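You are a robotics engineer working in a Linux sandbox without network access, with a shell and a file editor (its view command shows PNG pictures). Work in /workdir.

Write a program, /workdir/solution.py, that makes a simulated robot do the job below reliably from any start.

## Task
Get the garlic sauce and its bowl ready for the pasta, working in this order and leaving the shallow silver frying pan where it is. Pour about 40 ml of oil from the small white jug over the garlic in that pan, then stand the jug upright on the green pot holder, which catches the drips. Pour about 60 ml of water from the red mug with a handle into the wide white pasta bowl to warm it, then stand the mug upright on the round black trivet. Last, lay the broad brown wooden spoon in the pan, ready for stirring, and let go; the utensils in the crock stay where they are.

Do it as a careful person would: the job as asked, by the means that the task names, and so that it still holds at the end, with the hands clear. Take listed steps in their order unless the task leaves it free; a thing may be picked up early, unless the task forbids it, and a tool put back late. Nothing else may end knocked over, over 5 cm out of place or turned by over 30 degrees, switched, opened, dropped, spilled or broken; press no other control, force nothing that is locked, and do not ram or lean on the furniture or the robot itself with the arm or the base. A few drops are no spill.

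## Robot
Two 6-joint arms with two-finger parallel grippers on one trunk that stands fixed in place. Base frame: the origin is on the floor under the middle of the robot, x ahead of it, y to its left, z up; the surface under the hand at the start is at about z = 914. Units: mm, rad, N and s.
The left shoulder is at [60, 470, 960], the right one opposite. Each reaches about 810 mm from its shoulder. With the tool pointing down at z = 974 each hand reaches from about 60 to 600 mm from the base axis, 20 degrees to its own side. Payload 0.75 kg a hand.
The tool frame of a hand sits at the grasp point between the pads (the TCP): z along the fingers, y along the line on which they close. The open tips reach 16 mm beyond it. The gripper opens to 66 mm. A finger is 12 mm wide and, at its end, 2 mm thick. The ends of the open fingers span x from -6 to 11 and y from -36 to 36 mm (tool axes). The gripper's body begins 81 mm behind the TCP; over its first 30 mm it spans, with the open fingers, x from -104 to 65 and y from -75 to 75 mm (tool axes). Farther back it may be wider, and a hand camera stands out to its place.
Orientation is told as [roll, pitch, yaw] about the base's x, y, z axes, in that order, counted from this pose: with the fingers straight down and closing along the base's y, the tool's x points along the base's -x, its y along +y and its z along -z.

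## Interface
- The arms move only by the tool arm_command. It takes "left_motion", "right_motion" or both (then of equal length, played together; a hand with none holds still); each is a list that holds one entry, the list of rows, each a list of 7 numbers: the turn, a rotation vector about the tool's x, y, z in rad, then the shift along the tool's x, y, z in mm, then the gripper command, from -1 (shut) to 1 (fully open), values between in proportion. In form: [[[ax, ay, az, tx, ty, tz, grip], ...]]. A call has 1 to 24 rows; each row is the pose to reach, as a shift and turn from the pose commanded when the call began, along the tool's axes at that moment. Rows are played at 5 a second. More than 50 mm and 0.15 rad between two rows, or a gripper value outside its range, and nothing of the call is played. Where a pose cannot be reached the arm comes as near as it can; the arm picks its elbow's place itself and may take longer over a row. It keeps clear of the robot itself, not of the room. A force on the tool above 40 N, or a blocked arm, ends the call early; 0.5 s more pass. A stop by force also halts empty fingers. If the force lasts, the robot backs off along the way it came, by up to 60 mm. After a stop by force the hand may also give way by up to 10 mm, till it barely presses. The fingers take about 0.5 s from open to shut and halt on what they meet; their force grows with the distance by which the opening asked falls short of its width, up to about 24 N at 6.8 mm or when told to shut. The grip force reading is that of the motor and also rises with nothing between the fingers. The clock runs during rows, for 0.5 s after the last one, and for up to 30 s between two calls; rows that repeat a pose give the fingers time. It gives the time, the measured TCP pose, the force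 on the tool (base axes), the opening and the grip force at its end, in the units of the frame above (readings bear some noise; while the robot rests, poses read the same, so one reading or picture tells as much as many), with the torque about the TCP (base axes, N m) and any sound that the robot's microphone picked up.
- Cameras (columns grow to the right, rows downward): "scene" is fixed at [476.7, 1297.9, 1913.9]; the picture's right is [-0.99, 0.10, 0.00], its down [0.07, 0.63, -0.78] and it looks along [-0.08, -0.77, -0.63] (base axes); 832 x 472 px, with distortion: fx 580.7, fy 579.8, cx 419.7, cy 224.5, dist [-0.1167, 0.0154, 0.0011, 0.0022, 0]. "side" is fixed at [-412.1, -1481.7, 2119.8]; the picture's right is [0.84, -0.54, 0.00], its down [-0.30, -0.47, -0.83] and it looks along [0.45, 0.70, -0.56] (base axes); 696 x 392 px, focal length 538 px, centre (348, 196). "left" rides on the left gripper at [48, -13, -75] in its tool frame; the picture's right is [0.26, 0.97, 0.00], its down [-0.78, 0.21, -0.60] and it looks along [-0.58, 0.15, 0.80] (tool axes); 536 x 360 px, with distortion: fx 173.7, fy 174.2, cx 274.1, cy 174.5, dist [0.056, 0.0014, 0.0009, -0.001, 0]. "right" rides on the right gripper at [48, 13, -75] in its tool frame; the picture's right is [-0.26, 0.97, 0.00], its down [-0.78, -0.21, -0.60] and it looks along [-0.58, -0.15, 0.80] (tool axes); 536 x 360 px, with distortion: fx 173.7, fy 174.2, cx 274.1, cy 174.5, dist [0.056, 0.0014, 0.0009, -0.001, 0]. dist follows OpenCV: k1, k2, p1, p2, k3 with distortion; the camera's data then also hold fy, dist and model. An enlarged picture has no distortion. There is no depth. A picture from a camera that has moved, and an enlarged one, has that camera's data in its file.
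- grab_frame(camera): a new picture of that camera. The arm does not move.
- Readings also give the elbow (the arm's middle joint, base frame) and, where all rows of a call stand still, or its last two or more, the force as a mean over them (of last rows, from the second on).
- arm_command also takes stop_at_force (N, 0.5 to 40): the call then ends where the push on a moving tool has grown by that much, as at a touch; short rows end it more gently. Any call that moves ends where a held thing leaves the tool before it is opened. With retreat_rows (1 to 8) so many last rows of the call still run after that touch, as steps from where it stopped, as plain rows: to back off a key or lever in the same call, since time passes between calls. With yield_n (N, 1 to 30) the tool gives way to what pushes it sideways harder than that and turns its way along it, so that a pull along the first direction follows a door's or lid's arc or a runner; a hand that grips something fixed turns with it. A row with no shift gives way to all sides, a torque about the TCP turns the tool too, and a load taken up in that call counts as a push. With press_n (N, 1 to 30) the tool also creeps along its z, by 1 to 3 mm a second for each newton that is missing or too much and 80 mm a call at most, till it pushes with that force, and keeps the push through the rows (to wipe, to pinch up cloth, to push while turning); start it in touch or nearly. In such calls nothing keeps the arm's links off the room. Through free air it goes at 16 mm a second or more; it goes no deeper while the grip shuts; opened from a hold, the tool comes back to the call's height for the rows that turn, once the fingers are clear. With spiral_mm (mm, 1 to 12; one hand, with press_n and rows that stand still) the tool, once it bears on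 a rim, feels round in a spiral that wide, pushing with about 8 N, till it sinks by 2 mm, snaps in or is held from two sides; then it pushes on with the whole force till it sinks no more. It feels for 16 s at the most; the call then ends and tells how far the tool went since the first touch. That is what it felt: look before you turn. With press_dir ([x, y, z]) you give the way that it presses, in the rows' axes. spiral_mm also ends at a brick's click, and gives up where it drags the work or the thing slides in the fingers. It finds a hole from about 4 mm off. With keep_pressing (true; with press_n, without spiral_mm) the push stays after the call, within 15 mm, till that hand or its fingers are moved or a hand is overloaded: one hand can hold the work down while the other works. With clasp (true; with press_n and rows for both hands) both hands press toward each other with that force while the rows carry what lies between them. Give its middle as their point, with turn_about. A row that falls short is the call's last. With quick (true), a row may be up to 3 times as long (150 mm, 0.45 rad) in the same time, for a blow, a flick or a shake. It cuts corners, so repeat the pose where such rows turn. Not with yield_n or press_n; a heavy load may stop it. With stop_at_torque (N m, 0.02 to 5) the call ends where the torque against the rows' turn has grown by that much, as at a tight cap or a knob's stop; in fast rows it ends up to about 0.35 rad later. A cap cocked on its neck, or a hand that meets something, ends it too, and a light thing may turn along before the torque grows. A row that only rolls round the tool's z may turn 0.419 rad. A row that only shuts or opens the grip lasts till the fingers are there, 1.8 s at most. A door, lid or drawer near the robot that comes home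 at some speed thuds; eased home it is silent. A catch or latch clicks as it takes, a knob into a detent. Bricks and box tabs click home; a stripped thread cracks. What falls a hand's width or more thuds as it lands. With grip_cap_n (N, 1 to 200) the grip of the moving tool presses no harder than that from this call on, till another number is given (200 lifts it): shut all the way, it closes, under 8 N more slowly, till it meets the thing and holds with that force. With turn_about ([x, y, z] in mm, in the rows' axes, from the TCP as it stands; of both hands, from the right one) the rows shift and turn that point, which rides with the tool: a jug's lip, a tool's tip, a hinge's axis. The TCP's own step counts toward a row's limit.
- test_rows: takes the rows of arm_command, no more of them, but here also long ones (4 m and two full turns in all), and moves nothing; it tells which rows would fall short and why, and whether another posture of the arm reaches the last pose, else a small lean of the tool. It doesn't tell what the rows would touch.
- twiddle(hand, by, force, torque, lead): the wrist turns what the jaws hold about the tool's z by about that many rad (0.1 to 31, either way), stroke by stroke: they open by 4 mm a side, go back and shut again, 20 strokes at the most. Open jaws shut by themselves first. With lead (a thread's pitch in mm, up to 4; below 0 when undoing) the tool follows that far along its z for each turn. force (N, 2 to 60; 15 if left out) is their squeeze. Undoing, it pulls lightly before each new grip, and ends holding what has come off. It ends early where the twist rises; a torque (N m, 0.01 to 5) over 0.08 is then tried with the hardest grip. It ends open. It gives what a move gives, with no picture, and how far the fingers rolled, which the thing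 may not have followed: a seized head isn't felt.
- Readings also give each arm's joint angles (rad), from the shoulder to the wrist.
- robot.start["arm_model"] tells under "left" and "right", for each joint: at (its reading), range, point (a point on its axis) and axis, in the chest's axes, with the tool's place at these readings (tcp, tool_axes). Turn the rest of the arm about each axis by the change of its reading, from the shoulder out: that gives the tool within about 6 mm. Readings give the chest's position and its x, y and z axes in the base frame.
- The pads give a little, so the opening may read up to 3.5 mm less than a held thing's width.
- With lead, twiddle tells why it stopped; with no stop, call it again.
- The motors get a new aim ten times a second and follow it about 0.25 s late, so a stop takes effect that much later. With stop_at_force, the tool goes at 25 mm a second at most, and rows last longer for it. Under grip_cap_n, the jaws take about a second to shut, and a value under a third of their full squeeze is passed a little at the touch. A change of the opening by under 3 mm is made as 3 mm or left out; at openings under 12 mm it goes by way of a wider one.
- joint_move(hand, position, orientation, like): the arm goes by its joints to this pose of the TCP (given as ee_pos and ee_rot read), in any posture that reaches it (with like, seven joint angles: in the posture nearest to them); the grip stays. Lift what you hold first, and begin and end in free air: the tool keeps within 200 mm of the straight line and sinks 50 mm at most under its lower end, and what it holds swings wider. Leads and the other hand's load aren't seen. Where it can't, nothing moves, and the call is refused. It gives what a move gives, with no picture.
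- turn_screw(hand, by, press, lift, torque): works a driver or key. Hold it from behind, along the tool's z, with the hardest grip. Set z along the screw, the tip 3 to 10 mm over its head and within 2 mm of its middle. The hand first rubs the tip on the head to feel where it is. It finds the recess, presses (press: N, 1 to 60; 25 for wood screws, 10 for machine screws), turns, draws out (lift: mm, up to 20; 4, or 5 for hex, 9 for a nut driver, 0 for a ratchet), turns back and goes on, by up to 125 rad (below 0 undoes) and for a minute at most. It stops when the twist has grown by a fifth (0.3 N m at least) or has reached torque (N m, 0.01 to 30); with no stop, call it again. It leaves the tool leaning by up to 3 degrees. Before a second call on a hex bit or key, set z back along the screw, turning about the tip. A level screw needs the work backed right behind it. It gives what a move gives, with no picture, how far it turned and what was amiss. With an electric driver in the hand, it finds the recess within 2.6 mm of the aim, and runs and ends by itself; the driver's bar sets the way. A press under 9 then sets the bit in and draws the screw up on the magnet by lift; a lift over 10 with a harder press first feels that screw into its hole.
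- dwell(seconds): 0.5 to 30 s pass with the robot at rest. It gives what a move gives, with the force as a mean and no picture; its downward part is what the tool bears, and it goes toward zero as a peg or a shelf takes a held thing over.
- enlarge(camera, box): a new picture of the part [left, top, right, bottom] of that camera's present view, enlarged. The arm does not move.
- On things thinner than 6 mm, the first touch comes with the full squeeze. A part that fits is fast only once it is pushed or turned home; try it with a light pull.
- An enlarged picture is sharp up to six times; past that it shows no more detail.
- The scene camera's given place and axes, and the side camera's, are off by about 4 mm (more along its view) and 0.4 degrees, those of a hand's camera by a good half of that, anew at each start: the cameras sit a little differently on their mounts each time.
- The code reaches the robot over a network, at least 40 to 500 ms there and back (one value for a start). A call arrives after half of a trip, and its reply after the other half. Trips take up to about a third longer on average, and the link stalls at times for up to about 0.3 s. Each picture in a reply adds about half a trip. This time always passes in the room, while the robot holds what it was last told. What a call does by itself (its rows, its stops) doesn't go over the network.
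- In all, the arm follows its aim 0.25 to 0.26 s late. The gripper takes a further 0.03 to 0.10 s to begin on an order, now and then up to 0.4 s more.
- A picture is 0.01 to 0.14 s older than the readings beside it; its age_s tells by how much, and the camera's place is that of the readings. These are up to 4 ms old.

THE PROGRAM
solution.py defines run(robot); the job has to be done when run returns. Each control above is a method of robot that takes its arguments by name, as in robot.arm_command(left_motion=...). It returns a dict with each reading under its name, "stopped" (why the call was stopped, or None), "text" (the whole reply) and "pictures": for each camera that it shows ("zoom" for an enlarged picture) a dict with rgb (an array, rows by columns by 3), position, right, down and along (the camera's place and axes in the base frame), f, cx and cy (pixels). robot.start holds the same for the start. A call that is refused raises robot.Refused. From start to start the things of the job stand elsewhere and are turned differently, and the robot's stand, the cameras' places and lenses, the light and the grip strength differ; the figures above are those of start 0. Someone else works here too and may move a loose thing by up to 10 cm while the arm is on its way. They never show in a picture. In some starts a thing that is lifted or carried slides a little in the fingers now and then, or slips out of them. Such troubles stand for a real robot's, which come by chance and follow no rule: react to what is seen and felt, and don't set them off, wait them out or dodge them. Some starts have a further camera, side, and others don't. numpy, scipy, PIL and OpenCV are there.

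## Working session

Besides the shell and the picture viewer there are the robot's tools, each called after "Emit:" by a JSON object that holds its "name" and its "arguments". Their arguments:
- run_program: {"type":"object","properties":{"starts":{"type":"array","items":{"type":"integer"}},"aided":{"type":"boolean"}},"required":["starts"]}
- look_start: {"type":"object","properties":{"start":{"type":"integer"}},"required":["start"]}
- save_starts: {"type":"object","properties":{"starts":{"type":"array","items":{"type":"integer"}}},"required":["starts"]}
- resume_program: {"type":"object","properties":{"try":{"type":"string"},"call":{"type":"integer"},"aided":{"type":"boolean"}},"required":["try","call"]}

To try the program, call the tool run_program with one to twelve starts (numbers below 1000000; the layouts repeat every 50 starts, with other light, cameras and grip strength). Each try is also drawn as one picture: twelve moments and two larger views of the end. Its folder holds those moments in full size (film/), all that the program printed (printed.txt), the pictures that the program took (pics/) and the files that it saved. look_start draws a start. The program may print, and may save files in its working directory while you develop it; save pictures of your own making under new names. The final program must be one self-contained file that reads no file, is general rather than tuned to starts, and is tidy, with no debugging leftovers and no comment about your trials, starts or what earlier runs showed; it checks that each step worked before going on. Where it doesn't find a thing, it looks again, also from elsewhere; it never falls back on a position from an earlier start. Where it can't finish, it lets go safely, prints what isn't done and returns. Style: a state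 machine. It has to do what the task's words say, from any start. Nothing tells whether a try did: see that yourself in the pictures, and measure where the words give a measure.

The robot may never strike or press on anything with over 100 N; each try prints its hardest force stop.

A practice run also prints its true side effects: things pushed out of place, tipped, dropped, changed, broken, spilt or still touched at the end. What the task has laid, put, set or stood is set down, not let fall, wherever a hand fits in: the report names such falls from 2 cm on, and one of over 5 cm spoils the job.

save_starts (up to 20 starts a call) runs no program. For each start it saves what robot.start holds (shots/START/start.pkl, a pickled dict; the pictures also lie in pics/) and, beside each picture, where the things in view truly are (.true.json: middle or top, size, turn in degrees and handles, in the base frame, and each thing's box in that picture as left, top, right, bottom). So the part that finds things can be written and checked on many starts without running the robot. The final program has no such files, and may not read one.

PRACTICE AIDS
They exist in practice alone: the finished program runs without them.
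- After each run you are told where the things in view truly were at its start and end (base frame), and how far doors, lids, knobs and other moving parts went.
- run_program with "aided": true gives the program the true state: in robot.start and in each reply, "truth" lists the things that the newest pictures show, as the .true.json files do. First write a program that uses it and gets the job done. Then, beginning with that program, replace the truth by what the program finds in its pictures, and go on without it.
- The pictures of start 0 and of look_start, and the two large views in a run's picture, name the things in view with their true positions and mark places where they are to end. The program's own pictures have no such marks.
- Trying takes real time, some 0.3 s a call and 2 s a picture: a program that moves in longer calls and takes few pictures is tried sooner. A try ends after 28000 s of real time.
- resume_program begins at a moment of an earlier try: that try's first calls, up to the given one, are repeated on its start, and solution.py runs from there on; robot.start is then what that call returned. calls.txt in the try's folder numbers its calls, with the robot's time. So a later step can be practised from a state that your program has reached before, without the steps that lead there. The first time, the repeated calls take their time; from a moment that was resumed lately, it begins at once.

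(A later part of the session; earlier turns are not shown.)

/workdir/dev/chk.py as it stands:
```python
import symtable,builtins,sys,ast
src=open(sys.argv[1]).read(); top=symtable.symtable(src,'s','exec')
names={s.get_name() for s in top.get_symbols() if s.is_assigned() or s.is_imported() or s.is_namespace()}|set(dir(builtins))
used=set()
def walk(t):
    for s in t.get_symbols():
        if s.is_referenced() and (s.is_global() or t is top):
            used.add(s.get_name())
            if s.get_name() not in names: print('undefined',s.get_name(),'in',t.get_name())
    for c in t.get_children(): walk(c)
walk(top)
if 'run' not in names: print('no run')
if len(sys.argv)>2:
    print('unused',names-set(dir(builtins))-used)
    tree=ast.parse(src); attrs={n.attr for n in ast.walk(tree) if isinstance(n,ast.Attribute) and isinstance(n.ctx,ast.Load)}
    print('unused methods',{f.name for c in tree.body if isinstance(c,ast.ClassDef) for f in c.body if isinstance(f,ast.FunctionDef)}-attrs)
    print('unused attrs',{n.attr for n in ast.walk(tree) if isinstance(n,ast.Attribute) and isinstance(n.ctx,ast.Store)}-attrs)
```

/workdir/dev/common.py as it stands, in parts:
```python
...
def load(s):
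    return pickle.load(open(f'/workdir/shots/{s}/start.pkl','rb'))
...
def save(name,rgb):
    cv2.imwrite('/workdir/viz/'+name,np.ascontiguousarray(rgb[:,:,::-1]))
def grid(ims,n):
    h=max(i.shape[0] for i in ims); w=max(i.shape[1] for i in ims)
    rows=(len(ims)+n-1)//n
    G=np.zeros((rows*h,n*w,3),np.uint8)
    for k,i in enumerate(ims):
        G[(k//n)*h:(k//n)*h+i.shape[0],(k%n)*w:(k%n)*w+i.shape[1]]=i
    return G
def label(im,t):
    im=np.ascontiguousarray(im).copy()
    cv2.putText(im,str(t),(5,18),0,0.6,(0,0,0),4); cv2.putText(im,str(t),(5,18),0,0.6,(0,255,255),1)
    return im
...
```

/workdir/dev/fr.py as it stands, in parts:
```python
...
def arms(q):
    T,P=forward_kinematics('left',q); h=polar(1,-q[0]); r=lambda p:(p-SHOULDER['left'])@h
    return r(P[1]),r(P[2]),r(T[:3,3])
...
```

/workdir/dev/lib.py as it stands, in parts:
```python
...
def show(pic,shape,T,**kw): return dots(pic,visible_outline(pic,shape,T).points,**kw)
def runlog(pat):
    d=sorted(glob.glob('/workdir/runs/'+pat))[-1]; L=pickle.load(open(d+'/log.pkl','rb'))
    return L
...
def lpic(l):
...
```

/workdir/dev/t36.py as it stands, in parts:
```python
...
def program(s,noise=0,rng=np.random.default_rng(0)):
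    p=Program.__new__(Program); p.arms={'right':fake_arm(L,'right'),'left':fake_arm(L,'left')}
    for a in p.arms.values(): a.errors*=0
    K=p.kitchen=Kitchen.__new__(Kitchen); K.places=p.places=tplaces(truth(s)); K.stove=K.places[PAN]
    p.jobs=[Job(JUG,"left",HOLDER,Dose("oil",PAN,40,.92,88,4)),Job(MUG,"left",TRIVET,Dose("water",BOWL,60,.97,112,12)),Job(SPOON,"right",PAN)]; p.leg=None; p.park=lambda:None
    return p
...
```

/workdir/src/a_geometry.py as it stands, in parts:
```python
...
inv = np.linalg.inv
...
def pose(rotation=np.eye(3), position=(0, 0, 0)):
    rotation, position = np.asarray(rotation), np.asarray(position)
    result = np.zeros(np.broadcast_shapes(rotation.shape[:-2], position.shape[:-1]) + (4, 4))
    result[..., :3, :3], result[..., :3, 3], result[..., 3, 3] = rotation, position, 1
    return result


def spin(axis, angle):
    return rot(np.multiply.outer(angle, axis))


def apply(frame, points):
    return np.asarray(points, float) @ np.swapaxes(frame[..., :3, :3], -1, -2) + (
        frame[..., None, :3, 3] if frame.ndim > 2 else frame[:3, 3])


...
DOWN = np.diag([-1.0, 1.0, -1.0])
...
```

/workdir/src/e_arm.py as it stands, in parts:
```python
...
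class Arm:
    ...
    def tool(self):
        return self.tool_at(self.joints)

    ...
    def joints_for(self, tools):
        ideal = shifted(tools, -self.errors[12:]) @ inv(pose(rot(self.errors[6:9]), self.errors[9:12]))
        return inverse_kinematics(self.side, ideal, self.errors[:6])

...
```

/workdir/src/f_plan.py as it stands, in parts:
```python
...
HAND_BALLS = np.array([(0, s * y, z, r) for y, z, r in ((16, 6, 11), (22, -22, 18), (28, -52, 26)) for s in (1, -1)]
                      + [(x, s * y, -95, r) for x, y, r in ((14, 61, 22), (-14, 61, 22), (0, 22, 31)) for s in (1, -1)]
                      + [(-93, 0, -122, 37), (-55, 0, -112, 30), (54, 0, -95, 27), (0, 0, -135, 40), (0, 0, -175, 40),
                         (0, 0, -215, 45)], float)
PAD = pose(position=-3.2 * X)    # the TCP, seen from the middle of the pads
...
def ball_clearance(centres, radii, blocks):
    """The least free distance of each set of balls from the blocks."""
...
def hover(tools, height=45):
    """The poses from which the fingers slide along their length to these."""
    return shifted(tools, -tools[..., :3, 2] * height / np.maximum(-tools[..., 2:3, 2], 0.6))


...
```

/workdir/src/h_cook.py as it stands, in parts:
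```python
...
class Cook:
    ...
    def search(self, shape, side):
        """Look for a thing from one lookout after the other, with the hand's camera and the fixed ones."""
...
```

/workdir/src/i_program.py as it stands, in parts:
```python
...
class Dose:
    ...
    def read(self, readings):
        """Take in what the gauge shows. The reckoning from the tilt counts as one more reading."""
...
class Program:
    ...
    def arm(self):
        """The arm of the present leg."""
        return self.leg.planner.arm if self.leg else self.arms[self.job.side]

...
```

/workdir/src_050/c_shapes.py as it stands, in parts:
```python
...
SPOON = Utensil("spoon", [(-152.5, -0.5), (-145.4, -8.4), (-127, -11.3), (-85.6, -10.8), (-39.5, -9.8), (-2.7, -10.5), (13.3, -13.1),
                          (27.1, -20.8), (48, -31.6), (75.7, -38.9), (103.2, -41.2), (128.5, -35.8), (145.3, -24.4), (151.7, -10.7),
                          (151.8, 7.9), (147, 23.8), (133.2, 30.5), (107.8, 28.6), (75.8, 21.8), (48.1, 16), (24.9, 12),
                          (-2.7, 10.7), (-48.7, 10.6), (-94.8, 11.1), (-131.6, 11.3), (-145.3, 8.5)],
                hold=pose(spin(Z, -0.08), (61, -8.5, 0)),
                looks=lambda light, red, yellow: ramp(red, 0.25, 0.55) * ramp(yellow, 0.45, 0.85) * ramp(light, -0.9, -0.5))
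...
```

View /workdir/runs/055_start101/film.png

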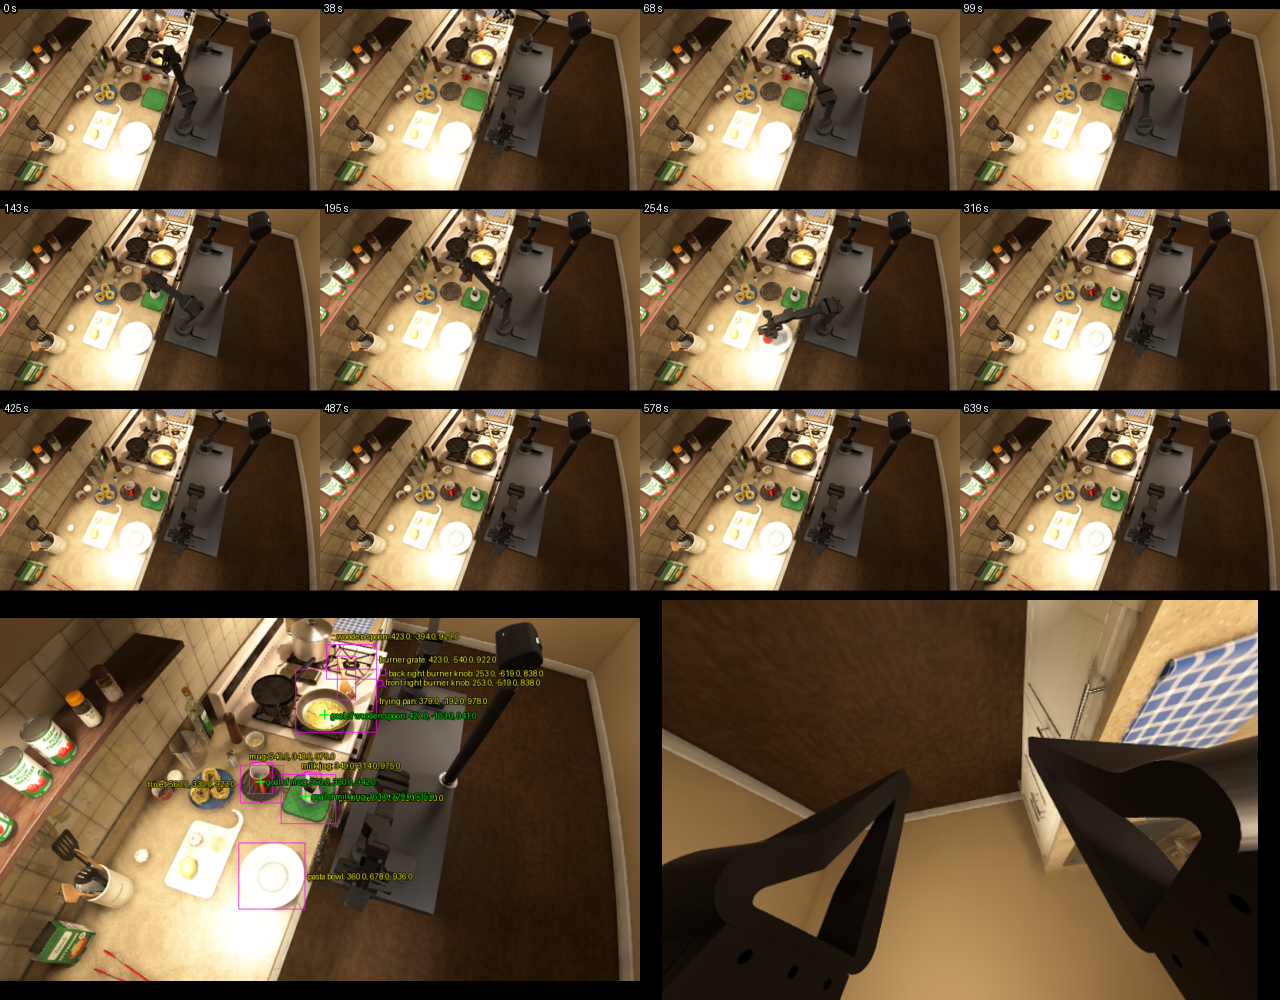

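```bash
cd /workdir; cat dev/lib.py | head -80; python - <<'EOF'
import pickle,cv2,numpy as np
L=pickle.load(open('runs/055_start101/log.pkl','rb'))
ims=[]
for k in (121,123,124,128,129,130):
    im=cv2.imdecode(L[k]['pic']['rgb'],1); print(k,im.shape)
    im=cv2.resize(im,(640,int(640*im.shape[0]/im.shape[1])))
    c=np.zeros((480,640,3),np.uint8); c[:min(480,im.shape[0])]=im[:480]; ims.append(c)
o=np.vstack([np.hstack(ims[:3]),np.hstack(ims[3:])])
o=(255*(o/255)**0.8).astype(np.uint8)
cv2.imwrite('viz/a.png',o[...,::-1])
EOF
```

```text
import sys,glob,pickle,time
sys.path.insert(0,'/workdir/dev')
for _f in sorted(glob.glob('/workdir/src/[a-y]_*.py')): exec(compile(open(_f).read(),_f,'exec'))
from common import *
np.set_printoptions(precision=2,suppress=True,linewidth=170)
def axis_of(t,off):
    a=np.radians(t['yaw']); return pose(spin(Z,a),[*(np.array(t['centre'][:2])-off*np.array([np.cos(a),np.sin(a)])),t['foot_top_z'][0]])
def tpose(T,v): return axis_of(T['milk jug'],17) if v is JUG else axis_of(T['mug'],19)
def dots(pic,P,col=(0,255,255),k=1,im=None,gam=.7):
    if im is None: im=cv2.resize((255*(pic.rgb/255.)**gam).astype(np.uint8),None,fx=k,fy=k,interpolation=cv2.INTER_CUBIC)
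    for u in pic.project(P):
        if np.abs(u).max()<5000: cv2.circle(im,tuple(np.round(((u+.5)*k-.5)*8).astype(int)),7,col,-1,cv2.LINE_AA,3)
    return im
def show(pic,shape,T,**kw): return dots(pic,visible_outline(pic,shape,T).points,**kw)
def runlog(pat):
    d=sorted(glob.glob('/workdir/runs/'+pat))[-1]; L=pickle.load(open(d+'/log.pkl','rb'))
    return L
def pic_of(l):
    d=dict(l['pic']); d['rgb']=cv2.imdecode(d['rgb'],1); return Picture(d)
def logtruth(L):
    T={}
    for l in L:
        for t in l['truth'] or []: T.setdefault(t['name'],t)
    return T
S10=[52,55,56,59,60,71,73,74,80,83]
class FakeLink:
    def __init__(s,L): s.L=L; s.cur=None
    def set(s,l): s.cur=l; s.readings=dict(l['read'])
    def picture(s,camera,box=None): return pic_of(s.cur)
def fake_arm(L,side):
    link=FakeLink(L); l=[l for l in L if l['camera']==side and not l['zoom']][0]; link.set(l); d=dict(l['pic']); d['rgb']=cv2.imdecode(d['rgb'],1)
    link.readings['pictures']={side:d}; return Arm(link,side)
def tplaces(T):
    def at(n,yaw=0,d=(0,0,0)): return pose(spin(Z,yaw),[*T[n]['centre'][:2],914])@pose(position=d)
    return {JUG:tpose(T,JUG),MUG:tpose(T,MUG),PAN:at('frying pan',0,(48,89,0)),BOWL:at('pasta bowl'),TRIVET:at('trivet'),HOLDER:at('pot holder',np.radians(T['pot holder']['yaw']),(0,-11,0))}
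SH={s.name:s for s in (JUG,MUG,PAN,BOWL,TRIVET,HOLDER,SPOON)}
def lpic(l):
    p=pic_of(l)
    if 'pose' in l:
        p.pose=l['pose']
        if l['camera'] in SHOULDER:
            c=l['camera']; mount=l['mount'][c]; r=l['read']; rp=pose(Rotation.from_euler("xyz",r[c+'_ee_rot']).as_matrix()@DOWN,r[c+'_ee_pos'])
            tool=p.pose@inv(pic_of(l).pose)@rp; p.tool=tool
            p.hidden=lambda q: behind_fingers(apply(inv(tool),q),mount[:3,3],r[c+'_finger_gap'])
    return p
def sheet(run,idx,name='a.png',n=3,w=420,mark=True,gam=.7):
    L=runlog(run) if isinstance(run,str) else run; ims=[]
    for i in idx:
        l=L[i]; p=lpic(l); k=w/max(p.size)
        im=cv2.resize((255*(p.rgb/255.)**gam).astype(np.uint8),None,fx=k,fy=k,interpolation=cv2.INTER_AREA)
        if mark and l.get('shape') in SH: im=show(p,SH[l['shape']],l['frame'],k=k,im=im)
        ims.append(label(im,i))
    save(name,grid(ims,n))
exec('def describe'+open('/workdir/dev/hook.py').read().split('def describe')[1].split('run2=run')[0])
VERBOSE=[]
def note(*a,**k):
    if VERBOSE: print(*a)
121 (357, 536, 3)
123 (357, 536, 3)
124 (357, 536, 3)
128 (357, 536, 3)
129 (360, 536, 3)
130 (360, 536, 3)
```

View /workdir/viz/a.png

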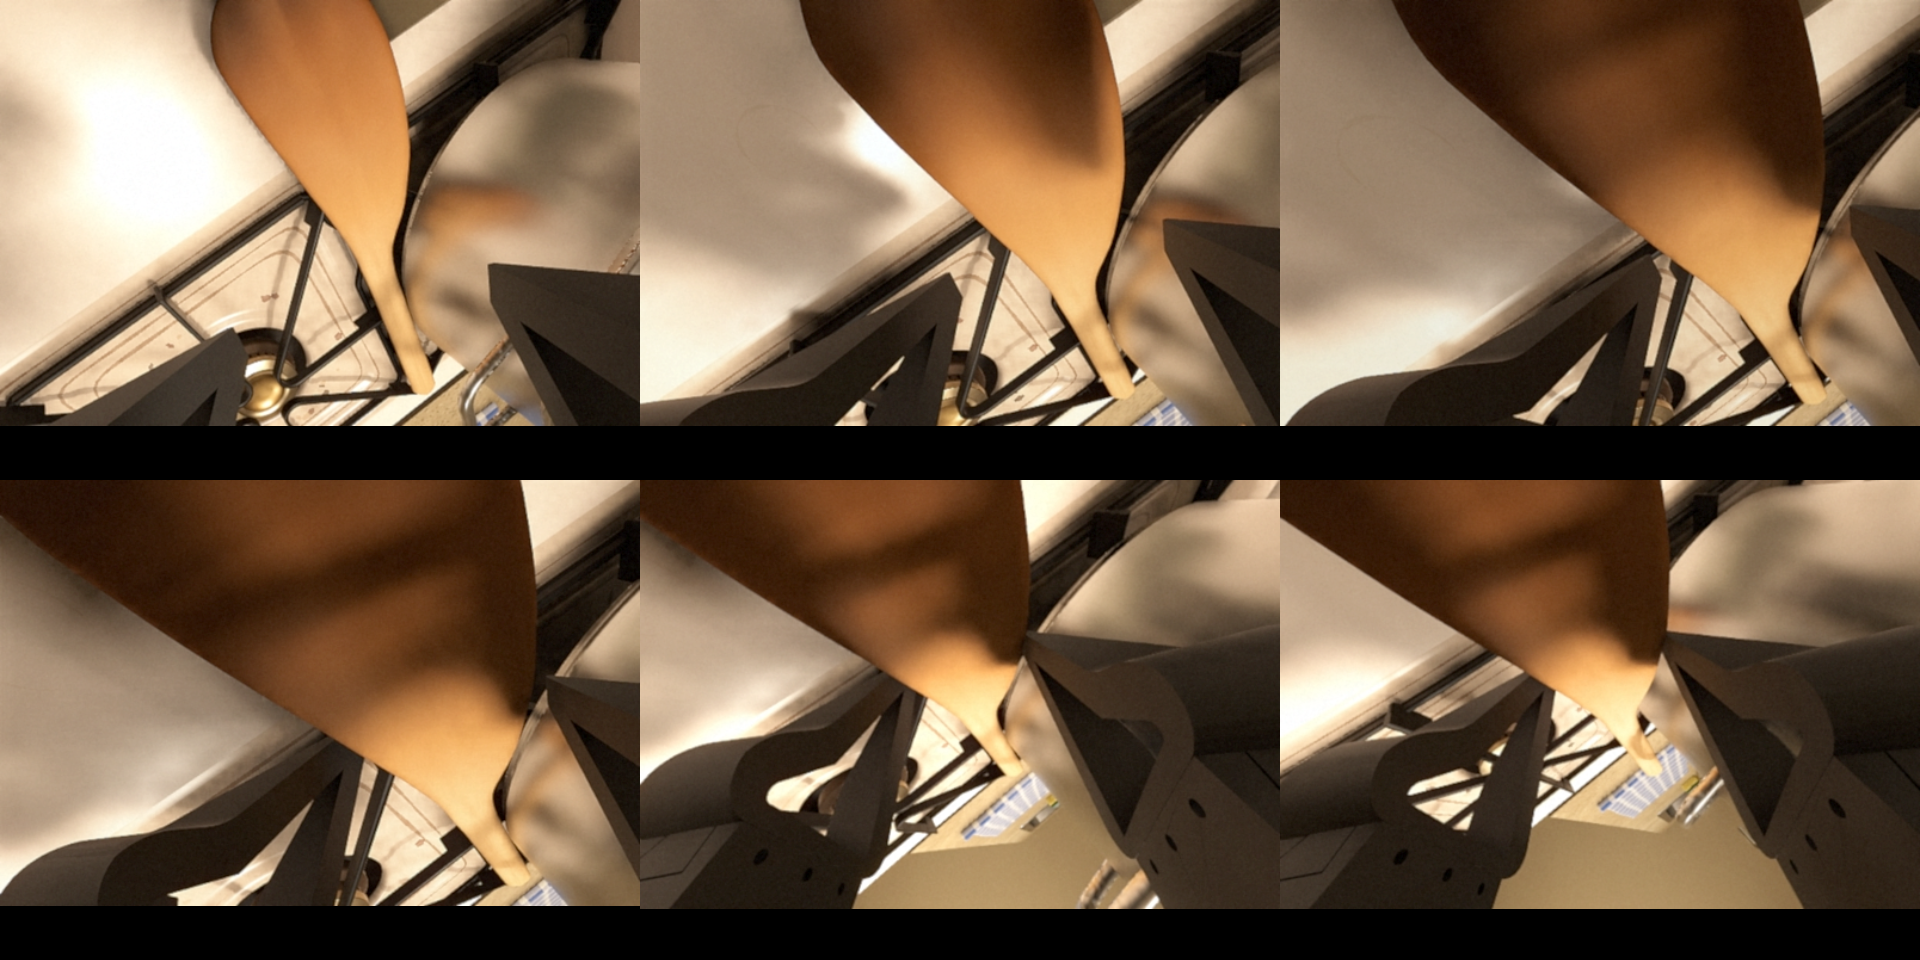

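```bash
cd /workdir; cat > dev/t82.py <<'EOF'
from lib import *
import re
ims=[]
for run in sys.argv[1:]:
    N=open(glob.glob('/workdir/runs/'+run)[0]+'/notes.txt').read().split('STATE TAKE spoon')[1]
    k=int(re.search(r'in hand.*#(\d+)',N).group(1))
    L=runlog(run); l=L[k]; p=lpic(l)
    im=cv2.resize((255*(p.rgb/255.)**.6).astype(np.uint8),None,fx=2,fy=2,interpolation=cv2.INTER_CUBIC)
    im=show(p,SPOON,l['frame'],k=2,im=im)[160:520,330:810]
    T=inv(l['frame'])@p.tool; g=l['read']['right_finger_gap']
    tips=apply(T,[(3.2,s*g/2,16) for s in (1,-1)])
    print(run,g,'tips',tips.ravel(),'normal',l['frame'][:3,2],'toolz',p.tool[:3,2])
    ims.append(label(np.ascontiguousarray(im),run[:3]+':'+run[9:]+' %.1f'%g))
save('a.png',grid(ims,4))
EOF
cd dev; python t82.py 052_start30 053_start100 053_start101 055_start101 055_start114 055_start100 055_start115 055_start117 055_start119 053_start104 053_start106 053_start108
```

```text
052_start30 51.9 tips [ 55.75 -35.67  -3.13  58.51  14.91 -14.41] normal [-0.32  0.    0.95] toolz [ 0.47 -0.3  -0.83]
053_start100 52.2 tips [ 55.57 -40.98  -4.47  58.1    9.92 -15.76] normal [-0.35  0.    0.94] toolz [ 0.5  -0.3  -0.81]
053_start101 52.6 tips [ 59.28 -38.34  -2.06  62.62  13.17 -12.18] normal [-0.29 -0.01  0.96] toolz [ 0.44 -0.3  -0.85]
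055_start101 53.6 tips [ 60.64 -38.08  -1.39  64.66  14.35 -11.82] normal [-0.29 -0.    0.96] toolz [ 0.43 -0.3  -0.85]
055_start114 52.0 tips [ 57.72 -37.85  -9.69  60.55  13.87 -14.32] normal [-0.35 -0.01  0.94] toolz [ 0.39 -0.29 -0.87]
055_start100 54.1 tips [ 56.44  21.9  -16.71  53.42 -31.23  -6.94] normal [-0.22 -0.02  0.98] toolz [ 0.35 -0.29 -0.89]
055_start115 55.4 tips [ 63.05  17.07 -15.19  59.18 -38.11 -12.11] normal [-0.33  0.    0.94] toolz [ 0.34 -0.3  -0.89]
055_start117 54.4 tips [ 62.24  12.46 -14.14  57.5  -41.04  -5.5 ] normal [-0.32 -0.02  0.95] toolz [ 0.42 -0.3  -0.86]
055_start119 54.9 tips [ 59.62  18.91 -14.11  55.77 -35.46  -7.51] normal [-0.34 -0.01  0.94] toolz [ 0.41 -0.29 -0.87]
053_start104 55.4 tips [ 62.44  18.   -14.27  58.07 -37.02  -9.49] normal [-0.37  0.03  0.93] toolz [ 0.43 -0.18 -0.88]
053_start106 53.3 tips [ 56.96 -38.5   -6.1   61.4   14.14 -13.14] normal [-0.33 -0.01  0.94] toolz [ 0.41 -0.3  -0.86]
053_start108 54.9 tips [ 56.97 -34.99 -11.95  61.92  19.69 -12.12] normal [-0.36 -0.01  0.93] toolz [ 0.33 -0.28 -0.9 ]
```

View /workdir/viz/a.png

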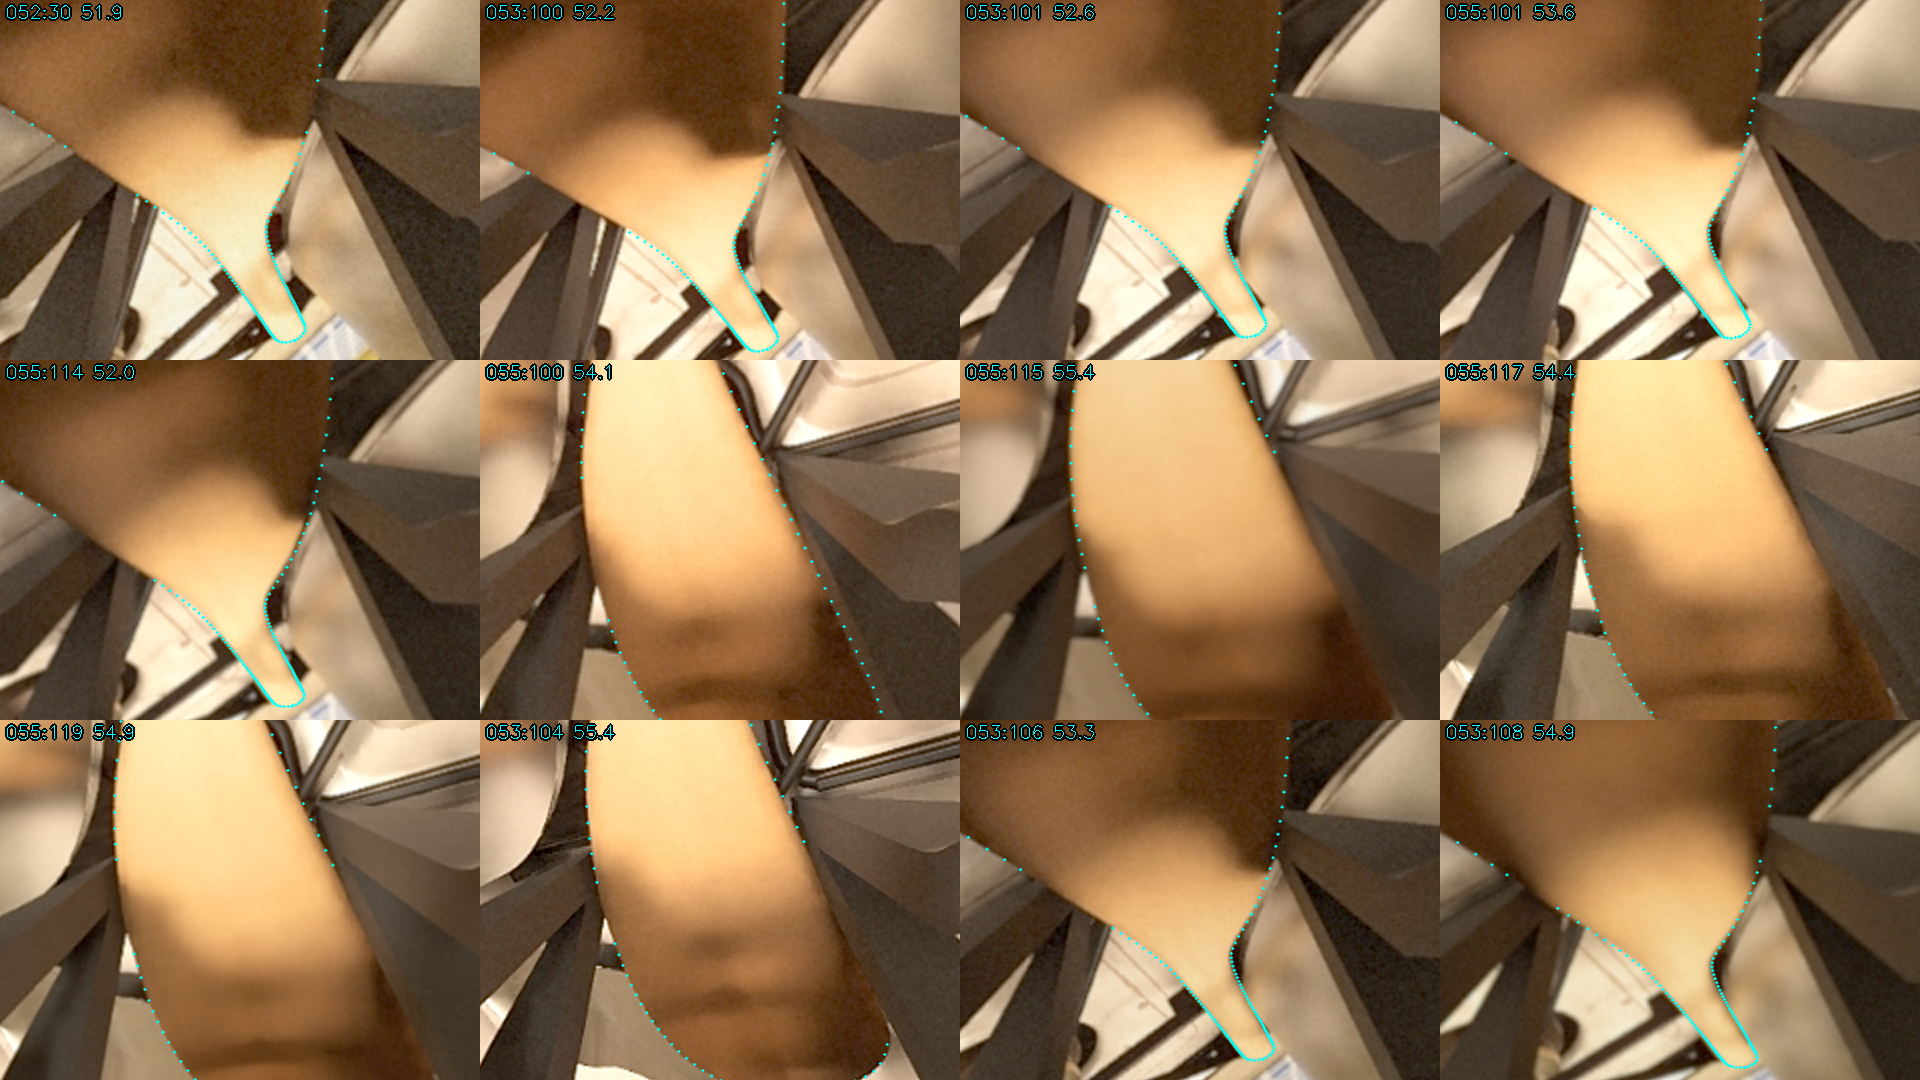

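```bash
cd /workdir/dev; cat t36.py; cat common.py | head -40; python - <<'EOF'
import json,glob
for s in (3,1,14,2):
    f=sorted(glob.glob(f'/workdir/shots/{s}/pics/*scene*.true.json'))[0]
    T=json.load(open(f)); T=T if isinstance(T,list) else T.get('things',T)
    for t in T:
        if any(w in t['name'] for w in('spoon','pot','grate','frying')): print(s,{k:v for k,v in t.items() if k!='box'})
EOF
```

```text
from lib import *
L=runlog('033_start3')
def program(s,noise=0,rng=np.random.default_rng(0)):
    p=Program.__new__(Program); p.arms={'right':fake_arm(L,'right'),'left':fake_arm(L,'left')}
    for a in p.arms.values(): a.errors*=0
    K=p.kitchen=Kitchen.__new__(Kitchen); K.places=p.places=tplaces(truth(s)); K.stove=K.places[PAN]
    p.jobs=[Job(JUG,"left",HOLDER,Dose("oil",PAN,40,.92,88,4)),Job(MUG,"left",TRIVET,Dose("water",BOWL,60,.97,112,12)),Job(SPOON,"right",PAN)]; p.leg=None; p.park=lambda:None
    return p
if __name__=='__main__':
  rng=np.random.default_rng(0); seen=Counter()
  for s in range(40):
    d=tuple(np.array(truth(s)['frying pan']['centre'][:2],int)-[429,-192]); seen[d]+=1
    if seen[d]>2: continue
    p=program(s); P=p.places; P[JUG]=shifted(P[HOLDER],12*Z); P[MUG]=shifted(P[TRIVET],18*Z); n=rng.normal(size=2)*6
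    P[SPOON]=pose(spin(Y,-np.radians(19))@spin(Z,np.pi/2),[588+d[0]+n[0],-494+d[1]+n[1],943]); p.job=p.jobs[2]; t=time.time()
    try: p.plan(); g=p.leg.grasp; print(s,*d,n.round(),'care',p.leg.planner.care,describe(p.leg),'roll %.2f'%p.leg.place[2,1],'%.1fs'%(time.time()-t))
    except Trouble as e: print(s,*d,e)
import pickle, json, glob, os, numpy as np, cv2
def load(s):
    return pickle.load(open(f'/workdir/shots/{s}/start.pkl','rb'))
def truth(s):
    out={}
    for f in sorted(glob.glob(f'/workdir/shots/{s}/pics/*.true.json')):
        for t in json.load(open(f))['things']:
            k=t['name']
            if k=='burner grate': k+=str(t['centre'][:2])
            out.setdefault(k,t)
    return out
def starts():
    return sorted(int(os.path.basename(p)) for p in glob.glob('/workdir/shots/*'))
def save(name,rgb):
    cv2.imwrite('/workdir/viz/'+name,np.ascontiguousarray(rgb[:,:,::-1]))
def grid(ims,n):
    h=max(i.shape[0] for i in ims); w=max(i.shape[1] for i in ims)
    rows=(len(ims)+n-1)//n
    G=np.zeros((rows*h,n*w,3),np.uint8)
    for k,i in enumerate(ims):
        G[(k//n)*h:(k//n)*h+i.shape[0],(k%n)*w:(k%n)*w+i.shape[1]]=i
    return G
def label(im,t):
    im=np.ascontiguousarray(im).copy()
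    cv2.putText(im,str(t),(5,18),0,0.6,(0,0,0),4); cv2.putText(im,str(t),(5,18),0,0.6,(0,255,255),1)
    return im
def rd(p): return cv2.imread(p)[:,:,::-1].copy()
def rpic(p):
    d=json.load(open(p[:-4]+'.json')); d={k:(np.array(v) if isinstance(v,list) else v) for k,v in d.items()}; d['rgb']=rd(p); return d
def lastrun(k=-1): return sorted(glob.glob('/workdir/runs/*'))[k]
def rlog(k=-1):
    p=lastrun(k) if k<0 else glob.glob(f'/workdir/runs/{k:03d}_*')[0]
    return pickle.load(open(glob.glob(p+'/**/log.pkl',recursive=True)[0],'rb'))
def dlog(d): return pickle.load(open(glob.glob('/workdir/runs/'+d+'/log.pkl')[0],'rb'))
COL=[(220,0,0),(0,150,0),(0,0,255),(200,120,0),(160,0,200),(0,170,170),(90,90,90),(255,100,150),(100,60,0),(0,0,0)]
def plot(pts,w=480,h=330,title=''):
    """pts: (x,y,colour index,marker: o filled, c hollow, + cross)"""
    im=np.full((h,w,3),255,np.uint8); P=np.array([p[:2] for p in pts],float); lo,hi=P.min(0),P.max(0); pad=(hi-lo)*.08+1e-6; lo=lo-pad; hi=hi+pad
    f=lambda x,y:(int(35+(x-lo[0])/(hi[0]-lo[0])*(w-40)),int(h-20-(y-lo[1])/(hi[1]-lo[1])*(h-25)))
    for a in (0,1):
3 {'name': 'frying pan', 'centre': [429.0, -192.0, 978.0], 'size': [468.0, 265.0, 88.0], 'yaw': -118.0, 'tilt': 0, 'foot_top_z': [934.0, 1022.0], 'handles': [[359.0, -323.0, 1008.0]]}
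3 {'name': 'pot holder', 'centre': [410.0, 330.0, 920.0], 'size': [182.0, 201.0, 12.0], 'yaw': -90.0, 'tilt': 0, 'foot_top_z': [914.0, 926.0]}
3 {'name': 'wooden spoon', 'centre': [588.0, -494.0, 943.0], 'size': [305.0, 72.0, 10.0], 'yaw': -90.0, 'tilt': 21, 'foot_top_z': [922.0, 963.0]}
3 {'name': 'burner grate', 'centre': [472.0, -538.0, 922.0], 'size': [223.0, 230.0, 24.0], 'yaw': -90.0, 'tilt': 0, 'foot_top_z': [910.0, 934.0]}
3 {'name': 'stock pot lid', 'centre': [699.0, -538.0, 1094.0], 'size': [220.0, 220.0, 59.0], 'yaw': 0.0, 'tilt': 0, 'foot_top_z': [1064.0, 1124.0], 'handles': [[699.0, -538.0, 1118.0]]}
3 {'name': 'stock pot', 'centre': [699.0, -538.0, 1003.0], 'size': [278.0, 218.0, 137.0], 'yaw': 0.0, 'tilt': 0, 'foot_top_z': [934.0, 1071.0], 'handles': [[834.0, -538.0, 1041.0], [564.0, -538.0, 1041.0]]}
1 {'name': 'frying pan', 'centre': [379.0, -192.0, 978.0], 'size': [468.0, 265.0, 88.0], 'yaw': -118.0, 'tilt': 0, 'foot_top_z': [934.0, 1022.0], 'handles': [[309.0, -323.0, 1008.0]]}
1 {'name': 'pot holder', 'centre': [360.0, 330.0, 920.0], 'size': [182.0, 201.0, 12.0], 'yaw': -90.0, 'tilt': 0, 'foot_top_z': [914.0, 926.0]}
1 {'name': 'wooden spoon', 'centre': [538.0, -494.0, 943.0], 'size': [305.0, 72.0, 10.0], 'yaw': -90.0, 'tilt': 21, 'foot_top_z': [922.0, 963.0]}
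1 {'name': 'burner grate', 'centre': [422.0, -538.0, 922.0], 'size': [223.0, 230.0, 24.0], 'yaw': -90.0, 'tilt': 0, 'foot_top_z': [910.0, 934.0]}
1 {'name': 'stock pot lid', 'centre': [649.0, -538.0, 1094.0], 'size': [220.0, 220.0, 59.0], 'yaw': 0.0, 'tilt': 0, 'foot_top_z': [1064.0, 1124.0], 'handles': [[649.0, -538.0, 1118.0]]}
1 {'name': 'stock pot', 'centre': [649.0, -538.0, 1003.0], 'size': [278.0, 218.0, 137.0], 'yaw': 0.0, 'tilt': 0, 'foot_top_z': [934.0, 1071.0], 'handles': [[784.0, -538.0, 1041.0], [514.0, -538.0, 1041.0]]}
1 {'name': 'burner grate', 'centre': [646.0, -538.0, 922.0], 'size': [223.0, 230.0, 24.0], 'yaw': 90.0, 'tilt': 0, 'foot_top_z': [910.0, 934.0]}
1 {'name': 'spoon rest', 'centre': [661.0, -348.0, 930.0], 'size': [245.0, 118.0, 31.0], 'yaw': -1.0, 'tilt': 0, 'foot_top_z': [914.0, 945.0]}
14 {'name': 'frying pan', 'centre': [429.0, -192.0, 978.0], 'size': [468.0, 265.0, 88.0], 'yaw': -118.0, 'tilt': 0, 'foot_top_z': [934.0, 1022.0], 'handles': [[359.0, -323.0, 1008.0]]}
14 {'name': 'pot holder', 'centre': [410.0, 330.0, 920.0], 'size': [182.0, 201.0, 12.0], 'yaw': -90.0, 'tilt': 0, 'foot_top_z': [914.0, 926.0]}
14 {'name': 'wooden spoon', 'centre': [588.0, -494.0, 943.0], 'size': [305.0, 72.0, 10.0], 'yaw': -90.0, 'tilt': 21, 'foot_top_z': [922.0, 963.0]}
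14 {'name': 'burner grate', 'centre': [472.0, -538.0, 922.0], 'size': [223.0, 230.0, 24.0], 'yaw': -90.0, 'tilt': 0, 'foot_top_z': [910.0, 934.0]}
14 {'name': 'stock pot lid', 'centre': [699.0, -538.0, 1094.0], 'size': [220.0, 220.0, 59.0], 'yaw': 0.0, 'tilt': 0, 'foot_top_z': [1064.0, 1124.0], 'handles': [[699.0, -538.0, 1118.0]]}
14 {'name': 'stock pot', 'centre': [699.0, -538.0, 1003.0], 'size': [278.0, 218.0, 137.0], 'yaw': 0.0, 'tilt': 0, 'foot_top_z': [934.0, 1071.0], 'handles': [[834.0, -538.0, 1041.0], [564.0, -538.0, 1041.0]]}
2 {'name': 'frying pan', 'centre': [579.0, -242.0, 978.0], 'size': [468.0, 265.0, 88.0], 'yaw': -118.0, 'tilt': 0, 'foot_top_z': [934.0, 1022.0], 'handles': [[509.0, -373.0, 1008.0]]}
2 {'name': 'pot holder', 'centre': [560.0, 280.0, 920.0], 'size': [182.0, 201.0, 12.0], 'yaw': -90.0, 'tilt': 0, 'foot_top_z': [914.0, 926.0]}
2 {'name': 'wooden spoon', 'centre': [738.0, -544.0, 943.0], 'size': [305.0, 72.0, 10.0], 'yaw': -90.0, 'tilt': 21, 'foot_top_z': [922.0, 963.0]}
2 {'name': 'burner grate', 'centre': [622.0, -588.0, 922.0], 'size': [223.0, 230.0, 24.0], 'yaw': -90.0, 'tilt': 0, 'foot_top_z': [910.0, 934.0]}
```

```bash
cd /workdir/dev; export OMP_NUM_THREADS=1; cat > t83.py <<'EOF'
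from t36 import *
for s,d in ((3,(0,0)),(1,(-50,0)),(2,(150,-50))):
    p=program(s); P=p.places; arm=p.arms['right']
    F=pose(spin(Y,-np.radians(21))@spin(Z,np.pi/2),[588+d[0],-494+d[1],943])
    blocks=p.kitchen.blocks(SPOON)
    print('start',s)
    for flip in (0,np.pi):
      for across in (0.13,0.07,0,-.07,-.13):
        row=[]
        for along in (-.6,-.45,-.3,-.15,0):
            g=SPOON.hold@pose(spin(X,across)@spin(Y,-along)@DOWN@spin(Z,flip))@pose(position=(27*abs(across)-7)*Z)@PAD
            tools=np.stack([hover(F@g),F@g]); j,sl=arm.joints_for(tools)
            B=HAND_BALLS[6:]
            c=np.array([[ball_clearance(apply(tools,b[None,:3]),b[3],k[None]).min() for k in blocks] for b in B])
            i,k=np.unravel_index(c.argmin(),c.shape)
            row.append('%3.0f b%-2d k%-2d s%.2f e%.2f'%(c.min(),i,k,sl.min(),j[:,2].min()))
        print('%.0f %5.2f tz %s'%(flip,across,(F@g)[:3,2]),' | '.join(row))
print(np.c_[np.arange(len(blocks)),blocks].astype(int)); print(HAND_BALLS[6:])
EOF
python t83.py
```

```text
start 3
0  0.13 tz [ 0.23  0.01 -0.97] -12 b6  k26 s0.54 e0.94 |  -9 b6  k26 s0.62 e1.03 |  -7 b6  k26 s0.67 e1.10 | -10 b8  k24 s0.70 e1.16 | -26 b8  k24 s0.73 e1.20
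0  0.07 tz [ 0.29  0.01 -0.96]  -9 b6  k26 s0.59 e1.03 |  -5 b6  k26 s0.66 e1.12 |  -1 b6  k26 s0.71 e1.20 |  -9 b8  k24 s0.75 e1.25 | -23 b8  k24 s0.77 e1.30
0  0.00 tz [ 0.36  0.   -0.93] -12 b3  k26 s0.63 e1.13 |  -3 b3  k26 s0.70 e1.22 |   5 b6  k26 s0.75 e1.30 |  -5 b8  k24 s0.79 e1.36 | -18 b8  k24 s0.82 e1.40
0 -0.07 tz [ 0.42 -0.01 -0.91] -14 b3  k26 s0.66 e1.22 |  -3 b3  k26 s0.73 e1.32 |  11 b6  k26 s0.78 e1.40 |  -1 b8  k24 s0.81 e1.46 | -13 b8  k24 s0.75 e1.49
0 -0.13 tz [ 0.48 -0.01 -0.88] -14 b3  k26 s0.68 e1.30 |  -3 b3  k26 s0.75 e1.40 |  12 b3  k26 s0.81 e1.47 |   2 b8  k24 s0.72 e1.52 |  -9 b8  k24 s0.65 e1.56
3  0.13 tz [ 0.23  0.01 -0.97] -11 b8  k26 s0.55 e0.95 |  -9 b8  k26 s0.63 e1.04 |  -4 b8  k26 s0.68 e1.11 | -10 b7  k24 s0.71 e1.17 | -21 b7  k24 s0.73 e1.21
3  0.07 tz [ 0.29  0.01 -0.96]  -7 b8  k26 s0.61 e1.04 |  -5 b8  k26 s0.67 e1.13 |   1 b8  k26 s0.72 e1.21 |  -7 b7  k24 s0.75 e1.26 | -21 b7  k24 s0.77 e1.30
3  0.00 tz [ 0.36  0.   -0.93]  -8 b0  k26 s0.64 e1.14 |   0 b8  k26 s0.71 e1.24 |   7 b8  k26 s0.76 e1.31 |  -3 b7  k24 s0.80 e1.36 | -16 b7  k24 s0.82 e1.40
3 -0.07 tz [ 0.42 -0.01 -0.91]  -9 b0  k26 s0.68 e1.24 |   3 b0  k26 s0.74 e1.33 |   9 b6  k24 s0.79 e1.41 |  -0 b7  k24 s0.80 e1.46 | -11 b7  k24 s0.74 e1.50
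3 -0.13 tz [ 0.48 -0.01 -0.88]  -9 b0  k26 s0.65 e1.32 |   4 b0  k26 s0.74 e1.41 |  11 b6  k24 s0.82 e1.48 |   3 b6  k24 s0.71 e1.53 |  -6 b7  k24 s0.65 e1.56
start 1
0  0.13 tz [ 0.23  0.01 -0.97] -12 b6  k26 s0.63 e1.26 |  -9 b6  k26 s0.74 e1.33 |  -7 b6  k26 s0.84 e1.39 | -10 b8  k24 s0.88 e1.44 | -26 b8  k24 s0.90 e1.47
0  0.07 tz [ 0.29  0.01 -0.96]  -9 b6  k26 s0.69 e1.33 |  -5 b6  k26 s0.81 e1.40 |  -1 b6  k26 s0.87 e1.46 |  -9 b8  k24 s0.91 e1.51 | -23 b8  k24 s0.87 e1.55
0  0.00 tz [ 0.36  0.   -0.93] -12 b3  k26 s0.74 e1.40 |  -3 b3  k26 s0.86 e1.48 |   5 b6  k26 s0.91 e1.55 |  -5 b8  k24 s0.84 e1.60 | -18 b8  k24 s0.77 e1.63
0 -0.07 tz [ 0.42 -0.01 -0.91] -14 b3  k26 s0.81 e1.48 |  -3 b3  k26 s0.88 e1.56 |  11 b6  k26 s0.84 e1.63 |  -1 b8  k24 s0.74 e1.68 | -13 b8  k24 s0.67 e1.72
0 -0.13 tz [ 0.48 -0.01 -0.88] -14 b3  k26 s0.83 e1.54 |  -3 b3  k26 s0.90 e1.63 |  12 b3  k26 s0.77 e1.70 |   2 b8  k24 s0.65 e1.75 |  -9 b8  k24 s0.58 e1.78
3  0.13 tz [ 0.23  0.01 -0.97] -11 b8  k26 s0.64 e1.28 |  -9 b8  k26 s0.75 e1.34 |  -4 b8  k26 s0.84 e1.40 | -10 b7  k24 s0.88 e1.44 | -21 b7  k24 s0.90 e1.48
3  0.07 tz [ 0.29  0.01 -0.96]  -7 b8  k26 s0.69 e1.34 |  -5 b8  k26 s0.81 e1.41 |   1 b8  k26 s0.88 e1.47 |  -7 b7  k24 s0.92 e1.52 | -21 b7  k24 s0.87 e1.55
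3  0.00 tz [ 0.36  0.   -0.93]  -8 b0  k26 s0.72 e1.42 |   0 b8  k26 s0.81 e1.49 |   7 b8  k26 s0.92 e1.56 |  -3 b7  k24 s0.83 e1.60 | -16 b7  k24 s0.77 e1.64
3 -0.07 tz [ 0.42 -0.01 -0.91]  -9 b0  k26 s0.63 e1.49 |   3 b0  k26 s0.73 e1.57 |   9 b6  k24 s0.83 e1.64 |  -0 b7  k24 s0.73 e1.69 | -11 b7  k24 s0.66 e1.73
3 -0.13 tz [ 0.48 -0.01 -0.88]  -9 b0  k26 s0.55 e1.56 |   4 b0  k26 s0.65 e1.64 |  11 b6  k24 s0.76 e1.71 |   3 b6  k24 s0.65 e1.76 |  -6 b7  k24 s0.57 e1.79
start 2
0  0.13 tz [ 0.23  0.01 -0.97] -12 b6  k26 s-0.69 e0.20 |  -9 b6  k26 s-0.63 e0.20 |  -7 b6  k26 s-0.59 e0.20 | -10 b8  k24 s-0.55 e0.20 | -26 b8  k24 s-0.53 e0.20
0  0.07 tz [ 0.29  0.01 -0.96]  -9 b6  k26 s-0.60 e0.20 |  -5 b6  k26 s-0.54 e0.20 |  -1 b6  k26 s-0.49 e0.20 |  -9 b8  k24 s-0.45 e0.20 | -23 b8  k24 s-0.43 e0.20
0  0.00 tz [ 0.36  0.   -0.93] -12 b3  k26 s-0.50 e0.20 |  -3 b3  k26 s-0.42 e0.20 |   5 b6  k26 s-0.37 e0.20 |  -5 b8  k24 s-0.34 e0.20 | -18 b8  k24 s-0.32 e0.20
0 -0.07 tz [ 0.42 -0.01 -0.91] -14 b3  k26 s-0.40 e0.20 |  -3 b3  k26 s-0.33 e0.20 |  11 b6  k26 s-0.28 e0.20 |  -1 b8  k24 s-0.24 e0.20 | -13 b8  k24 s-0.22 e0.20
0 -0.13 tz [ 0.48 -0.01 -0.88] -14 b3  k26 s-0.33 e0.20 |  -3 b3  k26 s-0.26 e0.20 |  12 b3  k26 s-0.20 e0.20 |   2 b8  k24 s-0.16 e0.20 |  -9 b8  k24 s-0.14 e0.20
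3  0.13 tz [ 0.23  0.01 -0.97] -11 b8  k26 s-0.68 e0.20 |  -9 b8  k26 s-0.62 e0.20 |  -4 b8  k26 s-0.58 e0.20 | -10 b7  k24 s-0.55 e0.20 | -21 b7  k24 s-0.53 e0.20
3  0.07 tz [ 0.29  0.01 -0.96]  -7 b8  k26 s-0.59 e0.20 |  -5 b8  k26 s-0.53 e0.20 |   1 b8  k26 s-0.48 e0.20 |  -7 b7  k24 s-0.44 e0.20 | -21 b7  k24 s-0.42 e0.20
3  0.00 tz [ 0.36  0.   -0.93]  -8 b0  k26 s-0.49 e0.20 |   0 b8  k26 s-0.41 e0.20 |   7 b8  k26 s-0.36 e0.20 |  -3 b7  k24 s-0.33 e0.20 | -16 b7  k24 s-0.31 e0.20
3 -0.07 tz [ 0.42 -0.01 -0.91]  -9 b0  k26 s-0.38 e0.20 |   3 b0  k26 s-0.32 e0.20 |   9 b6  k24 s-0.27 e0.20 |  -0 b7  k24 s-0.24 e0.20 | -11 b7  k24 s-0.22 e0.20
3 -0.13 tz [ 0.48 -0.01 -0.88]  -9 b0  k26 s-0.31 e0.20 |   4 b0  k26 s-0.24 e0.20 |  11 b6  k24 s-0.19 e0.20 |   3 b6  k24 s-0.16 e0.20 |  -6 b7  k24 s-0.14 e0.20
[[    0  1200 -2000  1200  2000  1000     0   914]
 [    1     0 -2000     0  2000   400     0   833]
 [    2  -204     0  -204     0    50     0  2000]
 [    3   564   122   564   122    37     0  1017]
 [    4   564   122   497   124     9     0  1007]
 [    5   692   115   692   115    39     0  1012]
 [    6   692   115   758   131     9     0  1002]
 [    7   500  -153   524   -78     6     0   977]
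 [    8   524  -227   500  -153     6     0   977]
 [    9   587  -273   524  -227     6     0   977]
 [   10   666  -273   587  -273     6     0   977]
 [   11   729  -227   666  -273     6     0   977]
 [   12   754  -153   729  -227     6     0   977]
 [   13   729   -78   754  -153     6     0   977]
 [   14   666   -32   729   -78     6     0   977]
 [   15   587   -32   666   -32     6     0   977]
 [   16   524   -78   587   -32     6     0   977]
 [   17   627  -153   627  -153   133     0   940]
 [   18   567  -268   480  -430    16     0  1024]
 [   19   559   560   559   560   115     0   961]
 [   20   760   280   760   280    90     0   931]
 [   21   549   280   549   280    92     0   923]
 [   22   877  -147   877  -147   110     0  1042]
 [   23   849  -588   849  -588   104     0  1128]
 [   24   720  -630   720  -546    10  1030  1048]
 [   25   813   -54   776    27    22     0  1044]
 [   26   810  -237   769  -396    14  1005  1045]
 [   27   627  -588   627  -588   125     0   945]
 [   28   861  -398   861  -398    70     0   945]
 [   29   872    92   872    92    45     0   962]
 [   30  1007    47  1007   847   110     0  1110]]
[[  14.   61.  -95.   22.]
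 [  14.  -61.  -95.   22.]
 [ -14.   61.  -95.   22.]
 [ -14.  -61.  -95.   22.]
 [   0.   22.  -95.   31.]
 [   0.  -22.  -95.   31.]
 [ -93.    0. -122.   37.]
 [ -55.    0. -112.   30.]
 [  54.    0.  -95.   27.]
 [   0.    0. -135.   40.]
 [   0.    0. -175.   40.]
 [   0.    0. -215.   45.]]
```

```bash
cd /workdir; cp -r src src_055; cat dev/sub.py; cat dev/mk.sh; cat dev/e16.py; grep -l "not where it was\|has been moved" runs/0[4-9]*/printed.txt; cat > dev/t84.py <<'EOF'
import glob,re,os,numpy as np
for d in sorted(glob.glob('runs/0[4-9]*_start*')):
    f=d+'/notes.txt'
    if not os.path.exists(f): continue
    for l in open(f):
        m=re.search(r'moved\? .*\[([^\[]*)\] *$',l)
        if m and np.hypot(*map(float,m.group(1).split()))>25: print(d,l.strip())
        m=re.search(r'look .*shift \[(.*?)\]',l)
        if m and np.hypot(*list(map(float,m.group(1).split()))[3:5])>25: print(d,l.strip())
EOF
python dev/t84.py | cut -c1-150 | tail -40
```

```text
def sub(f,a,b):
    s=open('/workdir/src/'+f).read(); assert s.count(a)==1,(f,a,s.count(a)); open('/workdir/src/'+f,'w').write(s.replace(a,b))
#!/bin/sh
cd /workdir; cat src/[a-y]_*.py dev/hook.py dev/$1 > solution.py; python3 dev/chk.py solution.py
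def run2(robot):
    p=Program(robot); p.jobs=p.jobs[2:]; p.job=p.jobs[0]; p.run()
runs/044_start2/printed.txt
runs/045_start2/printed.txt
runs/052_start30/printed.txt
runs/044_start2 47   65 moved? jug 0.161 [0.03 0.14] [20.35 55.69]
runs/045_start18 60   34 moved? pot holder 0.401 [0.2  0.22] [ 0.44 25.6 ]
runs/045_start18 105   52 moved? pot holder 0.397 [0.2  0.22] [ 1.6 25.6]
runs/045_start18 120   60 moved? pan 0.197 [0.37 0.32 0.06] [-11.33  80.71]
runs/046_start2 46   45 moved? jug 0.139 [0.16 0.  ] [-59.98 -11.48]
runs/052_start2 46   51 moved? jug 0.139 [0.18 0.02] [-59.63  -9.13]
```

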